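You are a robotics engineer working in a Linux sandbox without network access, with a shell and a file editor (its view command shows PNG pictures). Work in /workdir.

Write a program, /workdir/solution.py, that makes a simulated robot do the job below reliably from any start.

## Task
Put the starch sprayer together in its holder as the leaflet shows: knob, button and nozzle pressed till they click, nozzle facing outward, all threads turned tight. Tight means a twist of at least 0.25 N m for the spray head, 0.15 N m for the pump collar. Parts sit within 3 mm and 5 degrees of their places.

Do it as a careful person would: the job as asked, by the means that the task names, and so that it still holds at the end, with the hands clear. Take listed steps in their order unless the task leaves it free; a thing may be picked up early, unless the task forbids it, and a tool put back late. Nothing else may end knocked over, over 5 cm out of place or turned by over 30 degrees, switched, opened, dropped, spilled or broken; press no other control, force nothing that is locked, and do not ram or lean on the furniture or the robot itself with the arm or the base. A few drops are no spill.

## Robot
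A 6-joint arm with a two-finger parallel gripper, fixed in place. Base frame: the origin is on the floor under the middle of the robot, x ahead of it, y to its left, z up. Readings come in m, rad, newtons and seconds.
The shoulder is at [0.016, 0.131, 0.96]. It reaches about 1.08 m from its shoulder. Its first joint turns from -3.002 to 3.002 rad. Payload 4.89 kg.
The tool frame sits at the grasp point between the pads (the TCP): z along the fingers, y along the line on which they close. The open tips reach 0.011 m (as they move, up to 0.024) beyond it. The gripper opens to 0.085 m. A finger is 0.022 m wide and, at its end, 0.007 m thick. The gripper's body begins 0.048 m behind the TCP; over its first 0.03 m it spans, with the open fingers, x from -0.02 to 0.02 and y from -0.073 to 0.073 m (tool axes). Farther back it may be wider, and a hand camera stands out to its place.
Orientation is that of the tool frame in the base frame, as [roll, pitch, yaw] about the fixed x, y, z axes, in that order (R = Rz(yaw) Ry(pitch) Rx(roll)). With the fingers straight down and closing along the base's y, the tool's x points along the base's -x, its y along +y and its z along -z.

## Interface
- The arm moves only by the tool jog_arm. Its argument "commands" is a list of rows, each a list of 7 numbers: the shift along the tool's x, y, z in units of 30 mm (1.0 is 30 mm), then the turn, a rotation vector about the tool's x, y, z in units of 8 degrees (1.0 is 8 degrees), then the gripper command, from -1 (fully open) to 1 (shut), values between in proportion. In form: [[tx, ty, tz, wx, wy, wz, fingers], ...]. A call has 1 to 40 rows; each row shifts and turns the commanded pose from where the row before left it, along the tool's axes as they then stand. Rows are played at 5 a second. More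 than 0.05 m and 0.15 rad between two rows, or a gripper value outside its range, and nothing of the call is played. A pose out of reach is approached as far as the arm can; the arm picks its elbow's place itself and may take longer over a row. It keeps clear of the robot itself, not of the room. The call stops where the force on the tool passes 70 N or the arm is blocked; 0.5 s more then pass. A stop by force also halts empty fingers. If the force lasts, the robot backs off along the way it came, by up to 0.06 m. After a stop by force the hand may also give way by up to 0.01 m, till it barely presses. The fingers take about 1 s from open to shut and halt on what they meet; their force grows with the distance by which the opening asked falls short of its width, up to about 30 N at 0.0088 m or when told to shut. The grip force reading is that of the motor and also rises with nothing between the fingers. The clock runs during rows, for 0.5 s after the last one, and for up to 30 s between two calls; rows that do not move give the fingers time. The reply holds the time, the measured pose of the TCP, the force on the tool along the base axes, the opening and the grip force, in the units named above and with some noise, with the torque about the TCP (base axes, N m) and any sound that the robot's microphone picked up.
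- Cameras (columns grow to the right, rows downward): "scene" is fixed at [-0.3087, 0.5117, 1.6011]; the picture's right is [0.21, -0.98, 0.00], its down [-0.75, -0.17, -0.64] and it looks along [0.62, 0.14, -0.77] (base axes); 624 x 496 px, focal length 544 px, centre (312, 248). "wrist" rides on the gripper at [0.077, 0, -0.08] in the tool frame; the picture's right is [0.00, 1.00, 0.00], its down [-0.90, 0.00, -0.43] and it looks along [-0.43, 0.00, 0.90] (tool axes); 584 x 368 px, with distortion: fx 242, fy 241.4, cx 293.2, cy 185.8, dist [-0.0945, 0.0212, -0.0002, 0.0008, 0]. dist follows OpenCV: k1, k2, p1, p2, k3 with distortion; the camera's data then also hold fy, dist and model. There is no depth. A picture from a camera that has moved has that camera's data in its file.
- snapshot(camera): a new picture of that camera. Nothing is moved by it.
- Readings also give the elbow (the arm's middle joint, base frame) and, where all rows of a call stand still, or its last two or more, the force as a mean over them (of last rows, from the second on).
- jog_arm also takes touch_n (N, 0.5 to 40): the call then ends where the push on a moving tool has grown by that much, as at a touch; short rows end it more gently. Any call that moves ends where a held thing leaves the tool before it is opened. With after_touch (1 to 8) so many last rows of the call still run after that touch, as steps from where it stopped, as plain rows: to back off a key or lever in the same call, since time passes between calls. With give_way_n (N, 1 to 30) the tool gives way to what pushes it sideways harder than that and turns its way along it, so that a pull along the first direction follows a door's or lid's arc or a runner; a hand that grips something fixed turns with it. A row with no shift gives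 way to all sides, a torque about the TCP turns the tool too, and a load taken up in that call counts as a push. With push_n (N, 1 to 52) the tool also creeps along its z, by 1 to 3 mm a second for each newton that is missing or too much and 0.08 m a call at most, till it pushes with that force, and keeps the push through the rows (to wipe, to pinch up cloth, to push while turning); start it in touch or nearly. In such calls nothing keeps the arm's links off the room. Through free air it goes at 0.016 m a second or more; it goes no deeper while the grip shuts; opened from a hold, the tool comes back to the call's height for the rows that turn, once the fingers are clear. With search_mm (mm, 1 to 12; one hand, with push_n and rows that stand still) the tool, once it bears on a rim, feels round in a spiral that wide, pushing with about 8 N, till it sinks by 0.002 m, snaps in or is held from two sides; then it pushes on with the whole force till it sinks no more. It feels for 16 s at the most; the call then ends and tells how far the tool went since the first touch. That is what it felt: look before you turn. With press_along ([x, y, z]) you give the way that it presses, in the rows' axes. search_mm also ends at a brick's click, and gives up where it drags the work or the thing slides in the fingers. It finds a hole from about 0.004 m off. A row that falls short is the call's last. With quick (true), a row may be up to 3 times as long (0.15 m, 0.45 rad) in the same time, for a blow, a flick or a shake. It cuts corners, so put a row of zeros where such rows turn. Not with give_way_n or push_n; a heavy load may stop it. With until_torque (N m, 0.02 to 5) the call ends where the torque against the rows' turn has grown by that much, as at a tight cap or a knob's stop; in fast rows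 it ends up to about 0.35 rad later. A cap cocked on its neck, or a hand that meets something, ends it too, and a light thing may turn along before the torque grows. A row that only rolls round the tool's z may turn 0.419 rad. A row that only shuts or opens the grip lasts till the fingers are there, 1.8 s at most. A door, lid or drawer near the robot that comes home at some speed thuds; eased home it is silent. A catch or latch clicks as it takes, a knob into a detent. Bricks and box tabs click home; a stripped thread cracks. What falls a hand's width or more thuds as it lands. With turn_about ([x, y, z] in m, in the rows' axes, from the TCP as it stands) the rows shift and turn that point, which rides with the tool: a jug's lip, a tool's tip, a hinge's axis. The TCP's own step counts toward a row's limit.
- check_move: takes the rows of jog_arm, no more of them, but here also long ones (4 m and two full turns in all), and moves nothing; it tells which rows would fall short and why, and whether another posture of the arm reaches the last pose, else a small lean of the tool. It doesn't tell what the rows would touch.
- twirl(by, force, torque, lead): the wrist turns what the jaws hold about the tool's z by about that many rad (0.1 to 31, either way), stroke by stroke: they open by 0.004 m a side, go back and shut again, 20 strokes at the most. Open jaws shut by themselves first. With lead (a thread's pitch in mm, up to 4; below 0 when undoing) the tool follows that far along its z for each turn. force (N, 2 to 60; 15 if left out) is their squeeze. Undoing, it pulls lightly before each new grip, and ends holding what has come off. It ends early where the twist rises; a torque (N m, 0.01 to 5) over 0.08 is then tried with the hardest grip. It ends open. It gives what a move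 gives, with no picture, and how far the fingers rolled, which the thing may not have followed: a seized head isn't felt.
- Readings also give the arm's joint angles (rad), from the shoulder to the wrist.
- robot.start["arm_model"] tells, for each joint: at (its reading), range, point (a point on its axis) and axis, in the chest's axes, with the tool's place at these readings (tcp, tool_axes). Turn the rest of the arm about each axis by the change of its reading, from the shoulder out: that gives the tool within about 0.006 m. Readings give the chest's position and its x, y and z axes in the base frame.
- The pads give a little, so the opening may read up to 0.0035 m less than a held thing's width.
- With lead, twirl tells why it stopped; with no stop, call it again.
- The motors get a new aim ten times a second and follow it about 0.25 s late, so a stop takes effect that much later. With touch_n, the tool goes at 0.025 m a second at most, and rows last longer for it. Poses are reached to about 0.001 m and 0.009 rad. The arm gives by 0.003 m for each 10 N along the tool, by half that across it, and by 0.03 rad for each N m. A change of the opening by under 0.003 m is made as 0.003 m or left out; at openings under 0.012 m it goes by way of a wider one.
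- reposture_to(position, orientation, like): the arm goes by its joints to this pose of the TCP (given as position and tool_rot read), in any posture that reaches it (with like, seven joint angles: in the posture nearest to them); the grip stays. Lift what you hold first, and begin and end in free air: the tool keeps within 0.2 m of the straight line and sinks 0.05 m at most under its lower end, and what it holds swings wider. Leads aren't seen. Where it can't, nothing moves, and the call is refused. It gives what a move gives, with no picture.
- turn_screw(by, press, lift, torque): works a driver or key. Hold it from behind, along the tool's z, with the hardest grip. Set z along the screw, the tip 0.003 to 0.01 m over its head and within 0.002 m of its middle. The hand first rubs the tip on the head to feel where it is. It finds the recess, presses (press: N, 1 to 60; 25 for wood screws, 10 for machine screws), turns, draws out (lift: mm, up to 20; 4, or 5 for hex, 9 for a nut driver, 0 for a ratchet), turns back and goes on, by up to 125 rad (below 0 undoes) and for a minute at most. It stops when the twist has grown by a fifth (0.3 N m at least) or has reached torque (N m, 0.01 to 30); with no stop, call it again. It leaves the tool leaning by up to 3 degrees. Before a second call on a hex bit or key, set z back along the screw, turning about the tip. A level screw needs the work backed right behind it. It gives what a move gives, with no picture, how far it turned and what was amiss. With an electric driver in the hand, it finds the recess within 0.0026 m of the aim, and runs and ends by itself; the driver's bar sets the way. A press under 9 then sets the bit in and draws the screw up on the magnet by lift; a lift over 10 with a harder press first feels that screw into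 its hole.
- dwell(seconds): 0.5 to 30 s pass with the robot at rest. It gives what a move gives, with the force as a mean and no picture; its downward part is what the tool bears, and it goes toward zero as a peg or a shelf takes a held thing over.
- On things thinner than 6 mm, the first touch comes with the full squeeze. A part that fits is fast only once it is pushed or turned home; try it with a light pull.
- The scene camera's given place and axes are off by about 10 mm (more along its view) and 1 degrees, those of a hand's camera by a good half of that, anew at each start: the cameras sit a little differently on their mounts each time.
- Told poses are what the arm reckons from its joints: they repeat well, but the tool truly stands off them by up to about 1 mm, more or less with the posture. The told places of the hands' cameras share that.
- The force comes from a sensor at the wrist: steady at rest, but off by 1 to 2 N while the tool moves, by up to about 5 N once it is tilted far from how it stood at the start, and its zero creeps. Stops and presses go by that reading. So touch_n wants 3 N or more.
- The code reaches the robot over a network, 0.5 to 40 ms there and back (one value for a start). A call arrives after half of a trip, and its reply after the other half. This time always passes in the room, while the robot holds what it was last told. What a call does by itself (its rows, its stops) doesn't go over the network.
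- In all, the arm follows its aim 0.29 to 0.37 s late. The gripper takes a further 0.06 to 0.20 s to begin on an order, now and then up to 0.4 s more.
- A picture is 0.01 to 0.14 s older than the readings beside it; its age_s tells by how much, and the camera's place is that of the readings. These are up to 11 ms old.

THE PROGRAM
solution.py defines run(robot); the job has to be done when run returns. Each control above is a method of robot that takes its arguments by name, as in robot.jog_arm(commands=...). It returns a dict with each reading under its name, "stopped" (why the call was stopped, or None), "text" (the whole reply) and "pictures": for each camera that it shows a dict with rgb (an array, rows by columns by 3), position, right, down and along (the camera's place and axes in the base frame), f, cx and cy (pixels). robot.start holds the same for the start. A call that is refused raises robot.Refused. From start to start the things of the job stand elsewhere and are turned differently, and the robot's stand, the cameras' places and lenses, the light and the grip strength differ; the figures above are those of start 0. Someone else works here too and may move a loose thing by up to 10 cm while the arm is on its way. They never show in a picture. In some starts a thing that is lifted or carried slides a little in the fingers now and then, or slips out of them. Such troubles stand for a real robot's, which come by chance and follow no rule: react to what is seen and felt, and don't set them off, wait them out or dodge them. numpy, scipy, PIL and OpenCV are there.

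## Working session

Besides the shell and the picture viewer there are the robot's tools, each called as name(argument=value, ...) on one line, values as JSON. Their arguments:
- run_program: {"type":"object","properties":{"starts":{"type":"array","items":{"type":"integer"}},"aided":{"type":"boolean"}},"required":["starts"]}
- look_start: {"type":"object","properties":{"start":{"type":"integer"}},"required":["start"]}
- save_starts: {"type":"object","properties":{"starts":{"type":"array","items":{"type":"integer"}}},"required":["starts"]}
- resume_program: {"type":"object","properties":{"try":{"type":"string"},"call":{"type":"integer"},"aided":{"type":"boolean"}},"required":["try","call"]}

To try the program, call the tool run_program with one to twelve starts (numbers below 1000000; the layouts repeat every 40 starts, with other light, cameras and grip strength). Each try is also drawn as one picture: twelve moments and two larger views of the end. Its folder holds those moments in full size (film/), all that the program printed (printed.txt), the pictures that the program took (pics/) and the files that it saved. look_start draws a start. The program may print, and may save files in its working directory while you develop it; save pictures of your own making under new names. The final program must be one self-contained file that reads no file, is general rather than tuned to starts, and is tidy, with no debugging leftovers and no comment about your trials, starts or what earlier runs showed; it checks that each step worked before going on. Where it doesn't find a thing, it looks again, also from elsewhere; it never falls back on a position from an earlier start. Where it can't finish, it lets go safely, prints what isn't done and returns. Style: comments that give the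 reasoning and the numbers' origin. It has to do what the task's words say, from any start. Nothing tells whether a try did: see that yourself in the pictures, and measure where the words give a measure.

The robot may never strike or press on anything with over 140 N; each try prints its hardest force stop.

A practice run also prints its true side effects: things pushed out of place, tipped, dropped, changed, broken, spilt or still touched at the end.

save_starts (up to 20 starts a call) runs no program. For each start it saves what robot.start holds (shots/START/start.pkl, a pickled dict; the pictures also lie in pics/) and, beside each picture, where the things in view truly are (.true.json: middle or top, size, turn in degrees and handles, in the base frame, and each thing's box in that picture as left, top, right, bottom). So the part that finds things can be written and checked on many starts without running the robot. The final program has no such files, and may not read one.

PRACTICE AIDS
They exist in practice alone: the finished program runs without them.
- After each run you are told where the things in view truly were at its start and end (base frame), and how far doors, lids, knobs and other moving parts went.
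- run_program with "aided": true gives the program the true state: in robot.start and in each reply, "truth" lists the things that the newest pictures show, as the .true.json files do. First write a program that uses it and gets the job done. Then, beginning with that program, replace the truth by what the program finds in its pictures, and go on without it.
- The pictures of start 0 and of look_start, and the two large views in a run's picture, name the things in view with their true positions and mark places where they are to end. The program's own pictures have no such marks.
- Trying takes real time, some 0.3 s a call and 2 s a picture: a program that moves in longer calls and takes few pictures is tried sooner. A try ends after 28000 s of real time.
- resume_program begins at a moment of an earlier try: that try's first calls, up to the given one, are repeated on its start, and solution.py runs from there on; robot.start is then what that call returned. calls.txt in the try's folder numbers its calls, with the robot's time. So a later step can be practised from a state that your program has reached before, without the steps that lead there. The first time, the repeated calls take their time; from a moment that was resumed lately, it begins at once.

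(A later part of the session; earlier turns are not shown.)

```bash
cd /workdir && ls && wc -l src/* && cat build.sh && ls runs | tail -20 && cat dev/y1.py dev/spy.py dev/y2.py dev/show.sh
```

```text
__pycache__
build.sh
dev
pics
runs
shots
solution.py
src
start0
tmp
  257 src/10_geometry.py
  112 src/20_models.py
  151 src/30_arm.py
  209 src/40_vision.py
  185 src/50_finding.py
  360 src/60_cell.py
  177 src/70_plans.py
  383 src/80_job.py
 1834 total
#!/bin/bash
# build.sh [extra dev files]: solution.py = the sources, then any dev files
cd /workdir; cat src/*.py "$@" > solution.py; python -m py_compile solution.py && wc -l solution.py
025_start238
025_start41
025_start46
026_start238
027_start238
027_start243
027_start244
027_start248
027_start254
027_start256
027_start266
027_start274
028_start240
028_start242
028_start247
028_start249
028_start251
028_start252
028_start254
028_start255
_LOG = open('dev.txt', 'w')
def _v(T): return ' '.join('%.1f' % x for x in np.r_[T[:3, 3], Rotation.from_matrix(T[:3, :3]).as_rotvec() / DEG])
def dlog(job, *a): print('[%d %.0fs cpu%.0f]' % (job.robot.n, job.robot.last.get('time_s', 0), _tm.process_time()), *a, file=_LOG, flush=True)
def _truth(job, part):
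    for e in job.robot.log[::-1][:3]:
        t = {t['name']: t for t in e['truth'] or []}.get(part if isinstance(part, str) else part.name)
        if t and 'tilt' in t:
            c = carry(inverse(job.arm.bench), 1000 * np.array([t['centre']]))[0]
            return c, t
    return None, None
def _vs(job, part, T):
    c, t = _truth(job, part)
    if c is None: return ''
    mid = part.middle + (dict([(HEAD, -5.5), (NOZZLE, 4.5)]).get(part, 0) - part.middle[0], 0, 0)
    return '| minus truth %s tilt %.0f/%s yaw %.0f/%.0f' % ((carry(T, mid[None])[0] - c).round(1), lean(T) / DEG, t['tilt'], heading(T) / DEG, wrap(t['yaw'] * DEG - heading(job.arm.bench)) / DEG)
def _wrap(cls, name, before=None, after=None):
    f = getattr(cls, name)
    def g(self, *a, **k):
        old = self.robot.tag; self.robot.tag = name + ' ' + ' '.join(getattr(getattr(x, 'part', x), 'name', '') for x in a[:1]) if name not in ('push',) else old
        if before: before(self, *a)
        try: r = f(self, *a, **k)
        except Trouble as t: dlog(self, name, 'TROUBLE', t); raise
        finally: self.robot.tag = old
        if after: after(self, r, *a)
        return r
    setattr(cls, name, g)
_wrap(Cell, 'find_the_bench', None, lambda j, r: dlog(j, 'bench', _v(j.arm.bench)))
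_wrap(Cell, 'calibrate', None, lambda j, r: dlog(j, 'calibrated', _v(j.arm.bench), 'mount', _v(j.mount), 'leaflet', _v(j.places[LEAFLET]), 'gain', j.gain.round(2)))
_wrap(Cell, 'take_stock', None, lambda j, r, *a: dlog(j, 'stock', len(j.views), *['%s:%s' % (p.name.split()[1], ('%.0f,%.0f,%.0f/%.0f' % (*j.places[p][:3, 3], lean(j.places[p]) / DEG)) if p in j.places else 'LOST') for p in j.loose() if p in j.unsure or p not in j.places or not j.done and j.robot.n < 45]))
_wrap(Cell, 'track_bottle', None, lambda j, r, *a: dlog(j, '  bottle', _v(j.places[BOTTLE]), 'true', np.round(_truth(j, 'starch bottle')[0] if _truth(j, 'starch bottle')[1] else 0, 1), *(['head', _v(j.places[HEAD])] if HEAD in j.done else [])))
_wrap(Cell, 'inspect', None, lambda j, r, p: dlog(j, 'inspect', p.name, _v(j.places[p]), 'q %.2f' % j.quality(p, j.places[p], j.views[-2:]), _vs(j, p, j.places[p])))
_wrap(Job, 'pick', lambda j, p, g, *a: dlog(j, 'pick', p.name, 'tilt %.0f cost %.1f open %.0f w %.0f' % (lean(j.places[p] @ g.tool @ DOWN) / DEG, g.cost, g.opening, g.width)), lambda j, r, p, g, *a: dlog(j, '  held', '%.1f' % j.width))
def _b(j): j._g = j.grip
_wrap(Job, 'check_grip', _b, lambda j, r: dlog(j, '  grip change', (carry(j.grip, j.held.middle[None]) - carry(j._g, j.held.middle[None]))[0].round(1), (Rotation.from_matrix((j.grip @ inverse(j._g))[:3, :3]).as_rotvec() / DEG).round(1), _vs(j, j.held, j.arm.tool @ j.grip)))
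_wrap(Job, 'approach', None, lambda j, r, g, s, *a: dlog(j, '  approach', r, (j.arm.tool[:3, 3] - g[:3, 3]).round(1), 'F', j.arm.force.round(1), *(['part', (j.arm.tool @ j.grip)[:3, 3].round(1)] if j.held else [])))
_wrap(Job, 'push', None, lambda j, r, *a: dlog(j, '  push %.0f' % r, j.arm.clicks, 'F', j.arm.force.round(1), *(['part', (j.arm.tool @ j.grip)[:3, 3].round(1)] if j.held else [])))
_wrap(Job, 'lower', None, lambda j, r, *a: dlog(j, '  lower', r, 'part', (j.arm.tool @ j.grip)[:3, 3].round(1)))
_fe = Arm.feel
def _feel(s, r):
    z = s.tool[:3, 3]; t = s.robot.last['time_s']; _fe(s, r); print('   feel %d %.0fs' % (r, s.robot.last['time_s'] - t), (s.tool[:3, 3] - z).round(1), s.stopped[17:70], file=_LOG, flush=True)
Arm.feel = _feel
for _n in ('aim_nozzle', 'insert', 'screw', 'press', 'restage', 'put_down', 'recover'): _wrap(Job, _n, lambda j, *a, _n=_n: dlog(j, _n), None)
_tw = Arm.twirl
def _twirl(s, **k):
    _tw(s, **k); print('   twirl', s.stopped, s.reply.get('fingers rolled'), s.reply.get('strokes'), s.reply.get('heard'), np.round(s.reply['wrist_torque'], 2), file=_LOG, flush=True)
Arm.twirl = _twirl
_look = Cell.look
def _look2(s):
    v = _look(s); s.robot.log[-1].update(camera=v.camera, tool=v.tool, gain=s.gain, places={getattr(k, 'name', n): T for n, (k, T) in enumerate(s.places.items())}, held=s.held and s.held.name, grip=s.grip); return v
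Cell.look = _look2
_run = run
def run(robot):
    robot = Spy(robot)
    try: _run(robot)
    except Exception as e:
        import traceback; traceback.print_exc(file=_LOG); _LOG.flush(); print('CRASH', repr(e))
    finally: robot.save(); print('cpu %.0f s, %d calls, %d pictures' % (_tm.process_time(), robot.n, len(robot.log)))


# ======================= development harness (not part of the final program)
import pickle as _pk, time as _tm
class Spy:
    def __init__(s, robot):
        s._r = robot; s.start = robot.start; s.Refused = robot.Refused; s.last = robot.start; s.n = 0; s.log = []; s.tag = ''; s.calls = []
        s.keep(robot.start, 'start')
    def keep(s, r, tag):
        for cam, p in r.get('pictures', {}).items():
            s.log.append(dict(n=s.n, cam=cam, tag=tag, pic={k: v for k, v in p.items() if k != 'rgb'}, truth=r.get('truth'),
                              position=s.last['position'], tool_rot=s.last['tool_rot'], opening=s.last['opening']))
    def save(s):
        _pk.dump(s.log, open('log.pkl', 'wb')); _pk.dump(s.calls, open('calls.pkl', 'wb'))
    def __getattr__(s, name):
        f = getattr(s._r, name)
        def call(**kw):
            r = f(**kw); s.n += 1
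            if 'position' in r: s.last = r
            s.calls.append((s.n, name, s.tag, {k: (v if k != 'commands' else len(v)) for k, v in kw.items()}, {k: v for k, v in r.items() if k not in ('pictures', 'text')}))
            s.keep(r, s.tag)
            return r
        return call
def true_things(r): return {t['name']: t for t in r.get('truth') or []}
def true_bench(r):
    pl = true_things(r)['pump plunger']; T = pose(np.array(pl['centre']) * 1000, (0, 0, pl['yaw'] * DEG)) @ pose((150, -120, 0)); T[2, 3] = 740
    return T
def true_places(r, bench):
    out = {}
    for part in PARTS:
        t = true_things(r).get(part.name)
        if t and t['tilt'] < 3:
            T = inverse(bench) @ pose(np.array(t['centre']) * 1000, (0, 0, t['yaw'] * DEG))
            out[part] = T @ pose((dict([(HEAD, 5.5), (NOZZLE, -4.5)]).get(part, 0), 0, -part.middle[2]))
    return out
# ---- own fault injection for testing the recovery: the jaws open in transit
_over = Job.over
def _over2(job, goals):
    if not hasattr(job, '_rng'):
        job._rng = np.random.default_rng(int(1e4 * abs(sum(job.robot.start['position']))) + int(job.robot.start['pictures']['scene']['rgb'].sum()) % 1000)
        job._todo = [PARTS[k] for k in job._rng.choice(9, 4, replace=False)]
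    part = job.held
    if part in job._todo:
        job._todo.remove(part)
        tool, _ = job.plan(goals); a = job.arm.tool
        above = raised(tool, goals.lowered - max(0, (tool @ job.grip)[2, 3] - goals.poses[:, 2, 3].min()))
        stops = job.route(above); poses = np.concatenate([job.arm.between(p, q, 30, 0.12) for p, q in zip([a] + stops, stops)])
        k = job._rng.integers(1, len(poses) + 1); job.arm.play(poses[:k])
        f = job.arm.fingers; w = job.arm.opening
        dlog(job, 'INJECT drop', part.name, (job.arm.tool @ job.grip)[:3, 3].round())
        job.arm.jaws(w + 8); job.arm.shift((0, 0, 0), rest=2); job.arm.jaws((1 - f) * WIDEST / 2); job.slipped()
    return _over(job, goals)
Job.over = _over2
#!/bin/bash
# show.sh RUN from to
sed 's/  */ /g; s/ cpu[0-9]*//; s/minus truth/-T/; s/pump //; s/spray //' /workdir/runs/$1/dev.txt | sed -n "${2:-1},${3:-999}p" | cut -c1-${4:-150}
```

```bash
cd /workdir && cat src/10_geometry* src/20_models* src/30_arm*
```

```text
from dataclasses import dataclass
from functools import partial

import cv2
import numpy as np
from scipy.optimize import least_squares
from scipy.spatial.transform import Rotation

DEG = np.pi / 180
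UP = np.array([0.0, 0.0, 1.0])
HERE = np.eye(4)


class Trouble(Exception):
    """A step did not work; the text says what was seen or felt."""


class Lost(Trouble):
    """A part was looked for from many places, in vain."""


# ---------------------------------------------------------------- poses

def pose(at=(0, 0, 0), turn=(0, 0, 0)):
    """4 x 4 pose from a place and a rotation vector; stacks of either give a stack of poses."""
    at, turn = np.broadcast_arrays(np.asarray(at, float), np.asarray(turn, float))
    T = np.zeros(at.shape[:-1] + (4, 4))
    T[..., :3, :3] = Rotation.from_rotvec(turn.reshape(-1, 3).copy()).as_matrix().reshape(at.shape + (3,))
    T[..., :3, 3], T[..., 3, 3] = at, 1
    return T


def about(axis, angle):
    """Turn (or stack of turns) about the x, y or z axis."""
    return pose(turn=np.multiply.outer(angle, np.eye(3)["xyz".index(axis)]))


def along(axis, length):
    """Shift (or stack of shifts) along the x, y or z axis."""
    return pose(np.multiply.outer(length, np.eye(3)["xyz".index(axis)]))


def inverse(T):
    out = np.zeros_like(T)
    out[..., :3, :3] = T[..., :3, :3].swapaxes(-1, -2)
    out[..., :3, 3] = -np.einsum("...ji,...j->...i", T[..., :3, :3], T[..., :3, 3])
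    out[..., 3, 3] = 1
    return out


def carry(T, points):
    """Points (n x 3) moved by a pose, or by each pose of a stack."""
    return points @ T[..., :3, :3].swapaxes(-1, -2) + T[..., None, :3, 3]


def dot(a, b):
    return np.einsum("...i,...i->...", a, b)


def length(v):
    return np.sqrt(dot(v, v))


def unit(v):
    return v / (length(v)[..., None] + 1e-12)


def wrap(angle):
    return (angle + np.pi) % (2 * np.pi) - np.pi


def heading(T):
    return np.arctan2(T[..., 1, 0], T[..., 0, 0])


def lean(T):
    """Angle between a pose's z axis and straight up."""
    return np.arccos(np.clip(T[..., 2, 2], -1, 1))


def angle_between(a, b):
    """The turn that takes one pose's axes into another's."""
    return np.arccos(np.clip((np.einsum("...ij,...ij->...", a[..., :3, :3], b[..., :3, :3]) - 1) / 2, -1, 1))


def raised(T, height):
    return along("z", height) @ T


def stood(T, height):
    """The same place and heading, exactly upright."""
    return pose((*T[:2, 3], height), heading(T) * UP)


def grid(*axes):
    """Every combination of the given values, one flat array for each."""
    return [a.ravel() for a in np.meshgrid(*axes, indexing="ij")]


def in_batches(function, poses):
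    """A function's results for many poses, worked out a few hundred at a time to spare the memory."""
    return np.concatenate([function(some) for some in np.array_split(poses, len(poses) // 400 + 1)])


DOWN = about("x", np.pi)  # fingers straight down, hand camera on the +x side


# ---------------------------------------------------------------- solids

class Solid:
    """Something with bounds in its own axes and a pose within the shape that it belongs to."""

    def __init__(self, low, high, at=HERE):
        self.low, self.high, self.at, self.back = np.array(low, float), np.array(high, float), at, inverse(at)
        self.middle = (self.low + self.high) / 2

    def span(self, points, eye, inset):
        """Where the sight lines from points to the eye enter and leave the bounds, as fractions of the way."""
        way = eye - points + 1e-9
        a, b = (self.low + inset - points) / way, (self.high - inset - points) / way
        return np.minimum(a, b).max(-1).clip(min=0), np.maximum(a, b).min(-1).clip(max=1)


class Box(Solid):
    def distance(self, points):
        out = np.abs(points - self.middle) - (self.high - self.low) / 2
        inside = np.maximum(np.maximum(out[..., 0], out[..., 1]), out[..., 2])
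        return length(np.maximum(out, 0)) + np.minimum(inside, 0)

    def hides(self, points, eye):
        enter, leave = self.span(points, eye, np.minimum(0.4, self.high - self.middle))
        return enter < leave

    def edges(self, eye, step):
        """Points on the twelve edges and the edges' directions. The corners, often rounded, are left out."""
        points, ways = [], []
        for axis, size in enumerate(self.high - self.low):
            count = int(size / step)
            values = [[lo, hi] for lo, hi in zip(self.low, self.high)]
            values[axis] = self.low[axis] + (np.arange(count) + 1) * size / (count + 1)
            points.append(np.column_stack(grid(*values)))
            ways.append(np.tile(np.eye(3)[axis], (4 * count, 1)))
        return [np.broadcast_to(a, eye.shape[:-1] + a.shape) for a in (np.vstack(points), np.vstack(ways))]


class Lathe(Solid):
    """A body turned about z. Its profile lists (radius, height), going up the outside and down the inside."""
    CELL, RIM = 0.2, 20  # the distance table's cell and how far it reaches beyond the body

    def __init__(self, profile, at=HERE):
        self.profile = np.array(profile, float)
        faces = unit(np.roll(self.profile, -1, 0) - self.profile)[:, ::-1] * (1, -1)  # outward normals
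        self.circles = [c for c in zip(self.profile, np.roll(faces, 1, 0), faces) if c[0][0] > 0]
        self.walls = [(a, b) for a, b in zip(self.profile, self.profile[1:]) if b[1] > a[1] and a[0] + b[0] > 0]
        radius, (bottom, top) = self.profile[:, 0].max(), np.sort(self.profile[:, 1])[[0, -1]]
        super().__init__((-radius, -radius, bottom), (radius, radius, top), at)
        self.corner = np.array([0, bottom - self.RIM])
        self.size = np.array([radius + self.RIM, top - bottom + 2 * self.RIM])
        body = np.zeros(np.int32(self.size[::-1] / self.CELL) + 2, np.uint8)
        cv2.fillPoly(body, [np.int32(np.round((self.profile - self.corner) / self.CELL))], 1)
        outside, inside = (cv2.distanceTransform(a, cv2.DIST_L2, 5) for a in (1 - body, body))
        self.table = (outside - (inside - 1).clip(min=0)) * self.CELL

    def distance(self, points):
        spot = np.stack([np.hypot(points[..., 0], points[..., 1]), points[..., 2]], -1) - self.corner
        near = spot.clip(0, self.size)
        cell = np.int32(near / self.CELL + 0.5)
        return self.table[cell[..., 1], cell[..., 0]] + length(spot - near)

    def hides(self, points, eye):
        enter, leave = self.span(points, eye, 0)
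        hit = enter < leave
        steps = np.linspace(enter[hit], leave[hit], 48, axis=1)[..., None]
        hit[hit] = self.distance(points[hit, None] + steps * (eye - points)[hit, None]).min(1) < -0.3
        return hit

    def edges(self, eye, step):
        """Points and directions on its circles and on the lines where the eye grazes its walls.
        Where no edge shows to that eye, the direction is zero."""
        points, ways = [], []
        bearing, away = np.arctan2(eye[..., 1:2], eye[..., :1]), np.hypot(eye[..., :1], eye[..., 1:2]) + 1e-6
        for (radius, height), before, after in self.circles:
            a = np.linspace(0, 2 * np.pi, max(6, int(2 * np.pi * radius / step)), endpoint=False)
            one, other = (n[0] * (away * np.cos(a - bearing) - radius) + n[1] * (eye[..., 2:] - height) > 0
                          for n in (before, after))
            shows = one | other if before @ after < np.cos(55 * DEG) else one ^ other  # a chamfer only in outline
            points.append(np.column_stack([radius * np.cos(a), radius * np.sin(a), a * 0 + height]))
            ways.append(np.column_stack([-np.sin(a), np.cos(a), a * 0]) * shows[..., None])
        for (r0, z0), (r1, z1) in self.walls:
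            count = int(np.hypot(r1 - r0, z1 - z0) / step + 0.7)
            share = np.repeat((np.arange(count) + 0.5) / max(count, 1), 2)
            radius, height, slope = r0 + share * (r1 - r0), z0 + share * (z1 - z0), (r1 - r0) / (z1 - z0)
            graze = (radius + slope * (eye[..., 2:] - height)) / away
            a = bearing + np.tile([1, -1], count) * np.arccos(graze.clip(-1, 1))
            points.append(np.stack([radius * np.cos(a), radius * np.sin(a), a * 0 + height], -1))
            ways.append(np.stack([slope * np.cos(a), slope * np.sin(a), a * 0 + 1], -1) * (abs(graze) < 1)[..., None])
        return [np.concatenate([np.broadcast_to(a, eye.shape[:-1] + a.shape[-2:]) for a in arrays], -2)
                for arrays in (points, ways)]


class Bore(Lathe):
    """A hole in a board: it shows a circle but takes nothing away."""

    def __init__(self, x, y, z, diameter):
        super().__init__([(0, 0), (diameter / 2, 0)], pose((x, y, z)))


class Shape(Solid):
    """Solids that move as one."""

    def __init__(self, *solids):
        self.solids = solids
        corners = np.vstack([carry(s.at, np.column_stack(grid(*zip(s.low, s.high)))) for s in solids])
        super().__init__(corners.min(0), corners.max(0))

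    def distance(self, points):
        """Signed distance of points in the shape's own axes."""
        return np.min([s.distance(carry(s.back, points)) for s in self.solids], 0)

    def filling(self, count):
        """Points spread through its material."""
        points = np.random.default_rng(0).uniform(self.low, self.high, (400 * count, 3))
        return points[self.distance(points) < -0.7][:count]

    def hides(self, T, points, eye):
        """Which of the points the shape, standing at T, hides from the eye (or each from its own eye)."""
        points, eye = carry(inverse(T), points), carry(inverse(T), np.atleast_2d(eye))
        hidden = np.zeros(len(points), bool)
        if np.any(np.less(*self.span(points, eye, 0))):
            for solid in self.solids:
                hidden |= solid.hides(carry(solid.back, points), carry(solid.back, eye))
        return hidden

    def edges(self, T, eye, step):
        """Edge points and directions of the shape at T (or at each pose of a stack), hidden ones included."""
        points, ways = [], []
        for solid in self.solids:
            at = T @ solid.at
            p, w = solid.edges(carry(inverse(at), eye[None])[..., 0, :], step)
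            points.append(carry(at, p))
            ways.append(w @ at[..., :3, :3].swapaxes(-1, -2))
        return np.concatenate(points, -2), np.concatenate(ways, -2)


def clearance(points, radii, things, beyond=30.0):
    """Least gap between each set of balls (... x n x 3) and the (shape, pose) things, capped at `beyond`."""
    sets = points.reshape(-1, *points.shape[-2:])
    middles = sets.mean(1)
    sizes = (length(sets - middles[:, None]) + radii).max(1, initial=0)
    gaps = np.full(len(sets), float(beyond))
    for shape, T in things:
        for solid in shape.solids:
            back = solid.back @ inverse(T)
            near = solid.distance(carry(back, middles)) - sizes < gaps
            if near.any():
                gaps[near] = np.minimum(gaps[near], (solid.distance(carry(back, sets[near])) - radii).min(1))
    return gaps.reshape(points.shape[:-2])


# ---------------------------------------------------------------- what stands on the bench
# All sizes were measured by laying edges over hand camera pictures taken from several sides.

TABLE = 740.0  # the bench top over the floor; refined from the pictures

FIXTURE = Shape(
    Box((-58, -58, 0), (58, 58, 6)), Box((-51, -51, 0), (51, 51, 31.5)),  # the holder
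    Box((-180, -60, 67.4), (-120, 160, 75)), Box((-180, -60, 0), (-120, 160, 20)),  # the rack's top and base
    Box((-180, -60, 0), (-120, -52, 68)), Box((-180, 152, 0), (-120, 160, 68)),  # and its ends
    Box((80, -115, 0), (140, -55, 4)), Box((96, -111, 0), (102, -59, 13)), Box((118, -111, 0), (124, -59, 13)),  # ring
    Box((-76, -116, 0), (-44, -84, 11.7)))  # a small block
RACK_HOLES = (Bore(-150, 120, 75, 16), Bore(-150, 50, 75, 24), Bore(-150, -25, 75, 33.2))
LANDMARKS = Shape(  # the fixture's cleanest edges
    Box((-51, -51, 31.5), (51, 51, 31.5)), Box((-179.8, -59.9, 67.4), (-120, 159.6, 75)), *RACK_HOLES,
    Box((-76, -116, 11.7), (-44, -84, 11.7)))
BOTTLE = Shape(Box((-35, -35, 6), (35, 35, 88)),
               Lathe([(17, 80), (40, 80), (24, 100), (24, 121), (20.7, 121), (20.7, 112), (17, 112)]))
RIM = Shape(Bore(0, 0, 121, 47.8), Bore(0, 0, 121, 40.8))  # the top of the bottle's neck
SHEET = Shape(Box((-210, 6.4, -1), (210, 306, 0), about("x", 60 * DEG)))
LEAFLET = Shape(Box((-210, -60, -200), (210, 306, 0), about("x", 60 * DEG)))  # the sheet and the room behind it
ROOM = Shape(Box((-1500, -410, -40), (300, 500, 0)),  # the bench top
             Box((297, -1500, -700), (400, 600, 1500)), Box((-1500, 400, 0), (300, 500, 1500)),  # the walls
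             Box((-900, 120, 0), (-255, 225, 58)),  # another job's board, and its chart
             Box((-900, 0, -30), (-240, 400, 0), pose((0, 228, 0), (60 * DEG, 0, 0))))


@dataclass
class Hold:
    """Where the pads can take a part: across its axis at this height, the tips best reaching `bite` further."""
    height: float
    width: float
    bite: float = 5
    shift: float = 0  # of the grip's middle from the axis


class Part(Shape):
    """A part in its own axes: the origin under its axis, z up as it is fitted, x along a spout."""

    def __init__(self, name, solids, holds, colour, stands=0):
        super().__init__(*solids)
        self.name, self.holds = name, holds
        self.colour = colour  # "black", "grey", or the middle and the width of its hue in degrees
        self.stands = stands  # its height on the stand that is made for it
        self.round = len(solids) == 1
        self.flesh = self.filling(40)
        self.skin = self.edges(HERE, np.array([0, 1e4, 0]), 5)[0]


SIDEWAYS = about("y", 90 * DEG)  # lays a turned body along x
TUBE = Part("dip tube",
            [Lathe([(0, 0), (11.8, 0), (11.8, 10), (3.7, 10), (3.7, 41.3), (15.6, 46.8), (15.6, 100.6), (20, 100.6),
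                    (20, 103), (12.6, 103), (12.6, 50), (0, 50)])],
            [Hold(102, 40), Hold(70, 31.2, 8), Hold(26, 7.4), Hold(5, 23.6)], colour=(135, 20))
# Squeezed across, the ring would go oval, so it is taken by its wall. The flat inner pad bridges its curve.
RING = Part("sealing ring",
            [Lathe([(14.8, 0), (18.5, 0), (20, 1.5), (20, 4.5), (18.5, 6), (14.8, 6), (13.4, 4.5), (13.4, 1.5)])],
            [Hold(4.8, 12.3, 3, shift=14.2)], colour=(9, 6), stands=13)
HEAD = Part("spray head",
            [Lathe([(24.5, 0), (27.8, 0), (27.8, 21.3), (15.9, 30.2), (15.9, 50), (12.9, 50), (12.9, 18), (24.5, 18)]),
             Box((-73.4, -10.9, 16), (-24, 10.9, 25.8)), Box((-72, -9, 4), (-40, 9, 16)), Bore(-50, 0, 25.8, 8.2),
             Lathe([(0, 24), (5.6, 24), (5.6, 50), (0, 50)], pose((0, 0, 20.2)) @ SIDEWAYS),
             Lathe([(0, 13.5), (7.7, 13.5), (7.7, 30), (3.6, 30), (3.6, 39.5), (0, 39.5)], pose((55, 0, 0)))],
            [Hold(41, 31.8, 8), Hold(11, 55.6, 8)], colour=(219, 15))
BARREL = Part("pump barrel",
              [Lathe([(0, 0), (10.3, 0), (11.2, 1.2), (11.2, 88), (14.9, 88), (14.9, 91), (9.2, 91), (9.2, 6), (0, 6)])],
              [Hold(90, 29.8), Hold(62, 22.4, 8), Hold(38, 22.4, 8), Hold(14, 22.4, 8)], colour="grey")
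PLUNGER = Part("pump plunger",
               [Lathe([(0, 0), (8, 0), (8, 10), (4.5, 10), (4.5, 67.3), (7.8, 67.3), (7.8, 69.3), (4.5, 69.3),
                       (4.5, 106.2), (3.5, 108.2), (0, 108.2)])],
               [Hold(101, 8.9, 8), Hold(88, 8.9), Hold(50, 8.9), Hold(28, 8.9), Hold(5, 16)], colour="grey", stands=6)
COLLAR = Part("pump collar",
              [Lathe([(16.1, 0), (19.6, 0), (19.6, 18.3), (4.9, 18.3), (4.9, 15.1), (16.1, 15.1)])],
              [Hold(13, 39.6, 8), Hold(6, 39.6)], colour="black")
KNOB = Part("pump knob",
            [Lathe([(5.1, 0), (14.6, 0), (18.1, 6.3), (18.1, 14.3), (13.9, 21), (0, 21), (0, 10), (5.1, 10)])],
            [Hold(10.3, 36.2)], colour=(46, 6))
BUTTON = Part("thumb button",
              [Lathe([(0, 0), (2.5, 0), (3.7, 2), (3.7, 8.1), (8.7, 8.1), (8.7, 17.3), (7.5, 18.7), (0, 18.7)])],
              [Hold(15, 17.4), Hold(11.5, 17.4)], colour=(3, 7))
NOZZLE = Part("spray nozzle",
              [Lathe([(4.2, 0), (9.25, 0), (9.25, 18.4), (8, 21), (0, 21), (0, 10), (4.2, 10)]),
               Lathe([(0, 7), (5, 7), (5, 15), (2.9, 19.1), (0, 19.1)], pose((0, 0, 15.3)) @ SIDEWAYS)],
              [Hold(14, 18.5, 8), Hold(3.5, 18.5)], colour=(22, 4))


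@dataclass
class Step:
    """A step of the leaflet. Heights are those of the part's foot."""
    part: Part
    onto: Shape
    mouth: tuple  # the middle of the rim or the tip that the part meets first, in the axes of `onto`
    depth: float  # how far under the mouth it ends
    rests: float = 0  # how far over its end it comes to rest by itself
    loose: float = 0  # up to this far over its end it is guided well enough to be let go
    pitch: float = 0
    torque: float = 0
    clicks: bool = False


# The torques are 1.6 times those asked for, since the wrist's reading is noisy.
STEPS = (Step(TUBE, BOTTLE, (0, 0, 121), 110, loose=26),
         Step(RING, BOTTLE, (0, 0, 121), 7, loose=6.5),
         Step(HEAD, BOTTLE, (0, 0, 121), 19, rests=8, loose=8, pitch=4, torque=0.4),
         Step(BARREL, HEAD, (0, 0, 50), 88, loose=26),
         Step(PLUNGER, BARREL, (0, 0, 91), 85, loose=20),
         Step(COLLAR, PLUNGER, (0, 0, 108), 38, rests=6, loose=10, pitch=3, torque=0.24),
         Step(KNOB, PLUNGER, (0, 0, 108), 10, rests=1, loose=3, clicks=True),
         Step(BUTTON, HEAD, (-50, 0, 25.8), 7.8, rests=1, loose=3, clicks=True),
         Step(NOZZLE, HEAD, (55, 0, 39.5), 9.5, rests=10, loose=3, clicks=True))
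PARTS = tuple(step.part for step in STEPS)


# ---------------------------------------------------------------- the arm

# Link lengths and joint ranges as robot.start["arm_model"] gives them, without its idle third joint.
SHOULDER = np.array([60.0, 0.0, 960.0])
UPPER, FORE, SIDE, WRIST_SIDE, WRIST, REACH = 425, 392, 134, 127, 100, 242
RANGES = np.array([[-2.967, 2.967], [-1.658, 1.955], [0.035, 2.862], [-1.152, 4.765], [0, np.pi], [-3.054, 3.054]])
STIFFNESS = 2.0  # N for each mm that a press is ordered beyond the touch
WIDEST = 85.0
SQUEEZE = 9.0  # asked this much under a thing's width, the jaws give their full force
LENS_AT = np.array([77.0, 0.0, -80.0])  # the hand camera in the tool frame


def solve_joints(T):
    """Joint angles for tool poses in the base frame, in the posture that the arm starts in (elbow up, wrist
    outward). Also tells which poses are well within reach, and gives balls that cover the arm's links."""
    x, z = T[..., :3, 0], T[..., :3, 2]
    hub = T[..., :3, 3] - REACH * z
    out = hub - SHOULDER
    across = SIDE / np.hypot(out[..., 0], out[..., 1])
    base = np.arctan2(out[..., 1], out[..., 0]) - np.arcsin(across.clip(max=1))
    ahead = np.stack([np.cos(base), np.sin(base), base * 0], -1)
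    left = np.cross(UP, ahead)
    neck = unit(np.cross(z, left))
    knuckle = hub - WRIST * neck
    wrist = knuckle - WRIST_SIDE * left
    far, high = dot(wrist - SHOULDER, ahead), wrist[..., 2] - SHOULDER[2]
    bend = np.arccos(np.clip((far ** 2 + high ** 2 - UPPER ** 2 - FORE ** 2) / (2 * UPPER * FORE), -1, 1))
    lift = np.arctan2(far, high) - np.arctan2(FORE * np.sin(bend), UPPER + FORE * np.cos(bend))
    pitch = np.arctan2(-neck[..., 2], dot(neck, ahead))
    joints = np.stack([base, lift, bend, lift + bend - pitch, np.arccos(np.clip(dot(z, left), -1, 1)),
                       np.arctan2(dot(np.cross(x, neck), z), -dot(neck, x))], -1)
    spare = np.array([0.1, 0.1, 0.3, 0.1, 0.35, 0.03])  # more where a straight elbow or wrist would lock the arm
    fine = (across < 0.7) & np.all((joints > RANGES[:, 0] + spare) & (joints < RANGES[:, 1] - spare), -1)
    elbow = SHOULDER + UPPER * (np.sin(lift)[..., None] * ahead + np.cos(lift)[..., None] * UP)
    balls = [(wrist - 20 * left, 60), (wrist + 50 * left, 50), (knuckle - 20 * neck, 56), (hub, 52),
             (hub - 25 * z, 50), (hub + 50 * z, 46), (elbow, 72), (elbow + SIDE * left, 72)]
    balls += [(elbow + share * (wrist - elbow), 55) for share in (0.2, 0.4, 0.6, 0.8)]
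    return joints, fine, np.stack([b for b, _ in balls], -2), np.array([r for _, r in balls], float)


def tool_turn(joints):
    """The tool's orientation in the base frame at these joint angles."""
    base, lift, bend, wrist, swing, roll = np.moveaxis(joints, -1, 0)
    return (about("z", base) @ about("y", lift + bend - wrist) @ about("x", np.pi / 2 - swing)
            @ about("y", np.pi) @ about("z", roll))


def tip_reach(opening):
    """How far the fingertips stand beyond the TCP: they swing on 57.5 mm links as the jaws shut."""
    return -33 + np.sqrt(57.5 ** 2 - (opening / 2 - 5.5) ** 2)


def hand_balls(opening):
    """Balls (centres in the tool frame, radii) that cover the gripper at this opening, with its camera and the block
    on its other side, as the scene camera shows them."""
    pad, tip = opening / 2, tip_reach(opening)
    finger = [(x, pad + y, tip, 0) for x in (-11, 0, 11) for y in (0, 7)]
    finger += [(x, pad + 3.7, tip - z, 3.8) for x in (-7.5, 0, 7.5) for z in (3.8, 10, 17, 25, 33)]
    links = [((pad + 10, tip - 33), (pad + 25.5, tip - 51), (-7.5, 7.5), 6.5, 4),
             ((pad + 25.5, tip - 51), (60, -80), (-6.5, 6.5), 8, 4),
             ((pad + 7.5, tip - 44.5), (13, -77.5), (-14, 0, 14), 6, 4)]
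    for start, end, sides, radius, count in links:
        finger += [(x, y, z, radius) for x in sides for y, z in np.linspace(start, end, count)]
    body = [(0, y, -76, 22) for y in (-24, 0, 24)] + [(0, y, z, 39) for y in (-7, 7) for z in (-108, -135)]
    camera = [(81, 0, -92, 25), (66, 0, -112, 15), (52, 0, -128, 15)]
    block = [(x, y, z, 7) for x in (-48, -36) for y in (-12, 0, 12) for z in (-88, -102, -116)] + [(-40, 0, -138, 10)]
    balls = np.vstack([finger, np.multiply(finger, (1, -1, 1, 1)), body, camera, block])
    return balls[:, :3], balls[:, 3]


class Arm:
    """The robot's controls in millimetres and in the bench frame."""

    def __init__(self, robot):
        self.robot = robot
        self.bench = np.eye(4)  # the bench frame's pose in the base frame, once it is found
        self.fingers = -1.0
        self.clicks = 0
        self.note(robot.start)

    def note(self, reply):
        self.reply = reply
        self.told = pose(1000 * np.array(reply["position"]), Rotation.from_euler("xyz", reply["tool_rot"]).as_rotvec())
        self.opening = 1000 * reply["opening"]
        self.force = np.array(reply.get("mean force", reply["wrist_force"])) @ self.bench[:3, :3]
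        self.stopped = reply["stopped"] or ""
        self.clicks += "snap" in str(reply.get("heard"))

    @property
    def tool(self):
        return inverse(self.bench) @ self.told

    def joints(self, T):
        return solve_joints(self.bench @ T)[0]

    def gap(self, T, opening, things, load=()):
        """Clearance of arm, hand and held points (tool frame) at each tool pose; -99 where it is out of reach."""
        _, fine, links, link_radii = solve_joints(self.bench @ T)
        centres, radii = hand_balls(opening)
        low = centres[:, 2] > -30  # the fingers come near most things, the rest seldom
        gaps = [clearance(carry(inverse(self.bench), links[fine]), link_radii, things)]
        gaps += [clearance(carry(T[fine], centres[some]), radii[some], things) for some in (low, ~low)]
        if len(load):
            gaps.append(clearance(carry(T[fine], load), 0, things))
        least = np.full(fine.shape, -99.0)
        least[fine] = np.min(gaps, 0)
        return least

    def between(self, a, b, step, turn):
        """Poses on the straight line from a to b. The tool turns as the joints would, which takes the wrist
        the way round that its range allows."""
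        start, end = self.joints(a), self.joints(b)
        turns = tool_turn(np.linspace(start, end, 11))
        count = int(max(length(b[:3, 3] - a[:3, 3]) / step, 10 * angle_between(turns[1:], turns[:-1]).max() / turn)) + 1
        poses = inverse(self.bench) @ tool_turn(np.linspace(start, end, count + 1))
        poses[:, :3, 3] = np.linspace(a[:3, 3], b[:3, 3], count + 1)
        return poses[1:]

    def play(self, poses, **options):
        """Takes the tool through these poses, one row each. True if nothing stopped it."""
        steps = inverse(np.concatenate([self.tool[None], poses[:-1]])) @ poses
        rows = np.column_stack([steps[:, :3, 3] / 30, Rotation.from_matrix(steps[:, :3, :3]).as_rotvec() / (8 * DEG),
                                np.full(len(steps), self.fingers)])
        for first in range(0, len(rows), 40):
            self.note(self.robot.jog_arm(commands=rows[first:first + 40].tolist(), **options))
            if self.stopped:
                return False
        return True

    def line(self, goal, step=40.0, **options):
        return self.play(self.between(self.tool, goal, step, 0.13), **options)

    def shift(self, by, step=40.0, rest=0, **options):
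        """Moves without turning; `rest` rows at the end give a steady force reading."""
        count = int(np.ceil(length(np.asarray(by, float)) / step - 1e-6))
        share = np.append(np.arange(1, count + 1) / max(count, 1), np.ones(rest))
        return self.play(pose(np.outer(share, by)) @ self.tool, **options)

    def jaws(self, opening):
        self.fingers = float(np.clip(1 - 2 * opening / WIDEST, -1, 1))
        self.note(self.robot.jog_arm(commands=[[0.0] * 6 + [self.fingers]]))

    def feel(self, radius):
        """Bears down lightly and feels round in a spiral till what is held sinks in."""
        self.shift((0, 0, 0), rest=3, push_n=5, search_mm=radius, press_along=(-self.tool[2, :3]).tolist())

    def twirl(self, **options):
        self.note(self.robot.twirl(**options))
        self.fingers = float(np.clip(1 - 2 * self.opening / WIDEST, -1, 1))
```

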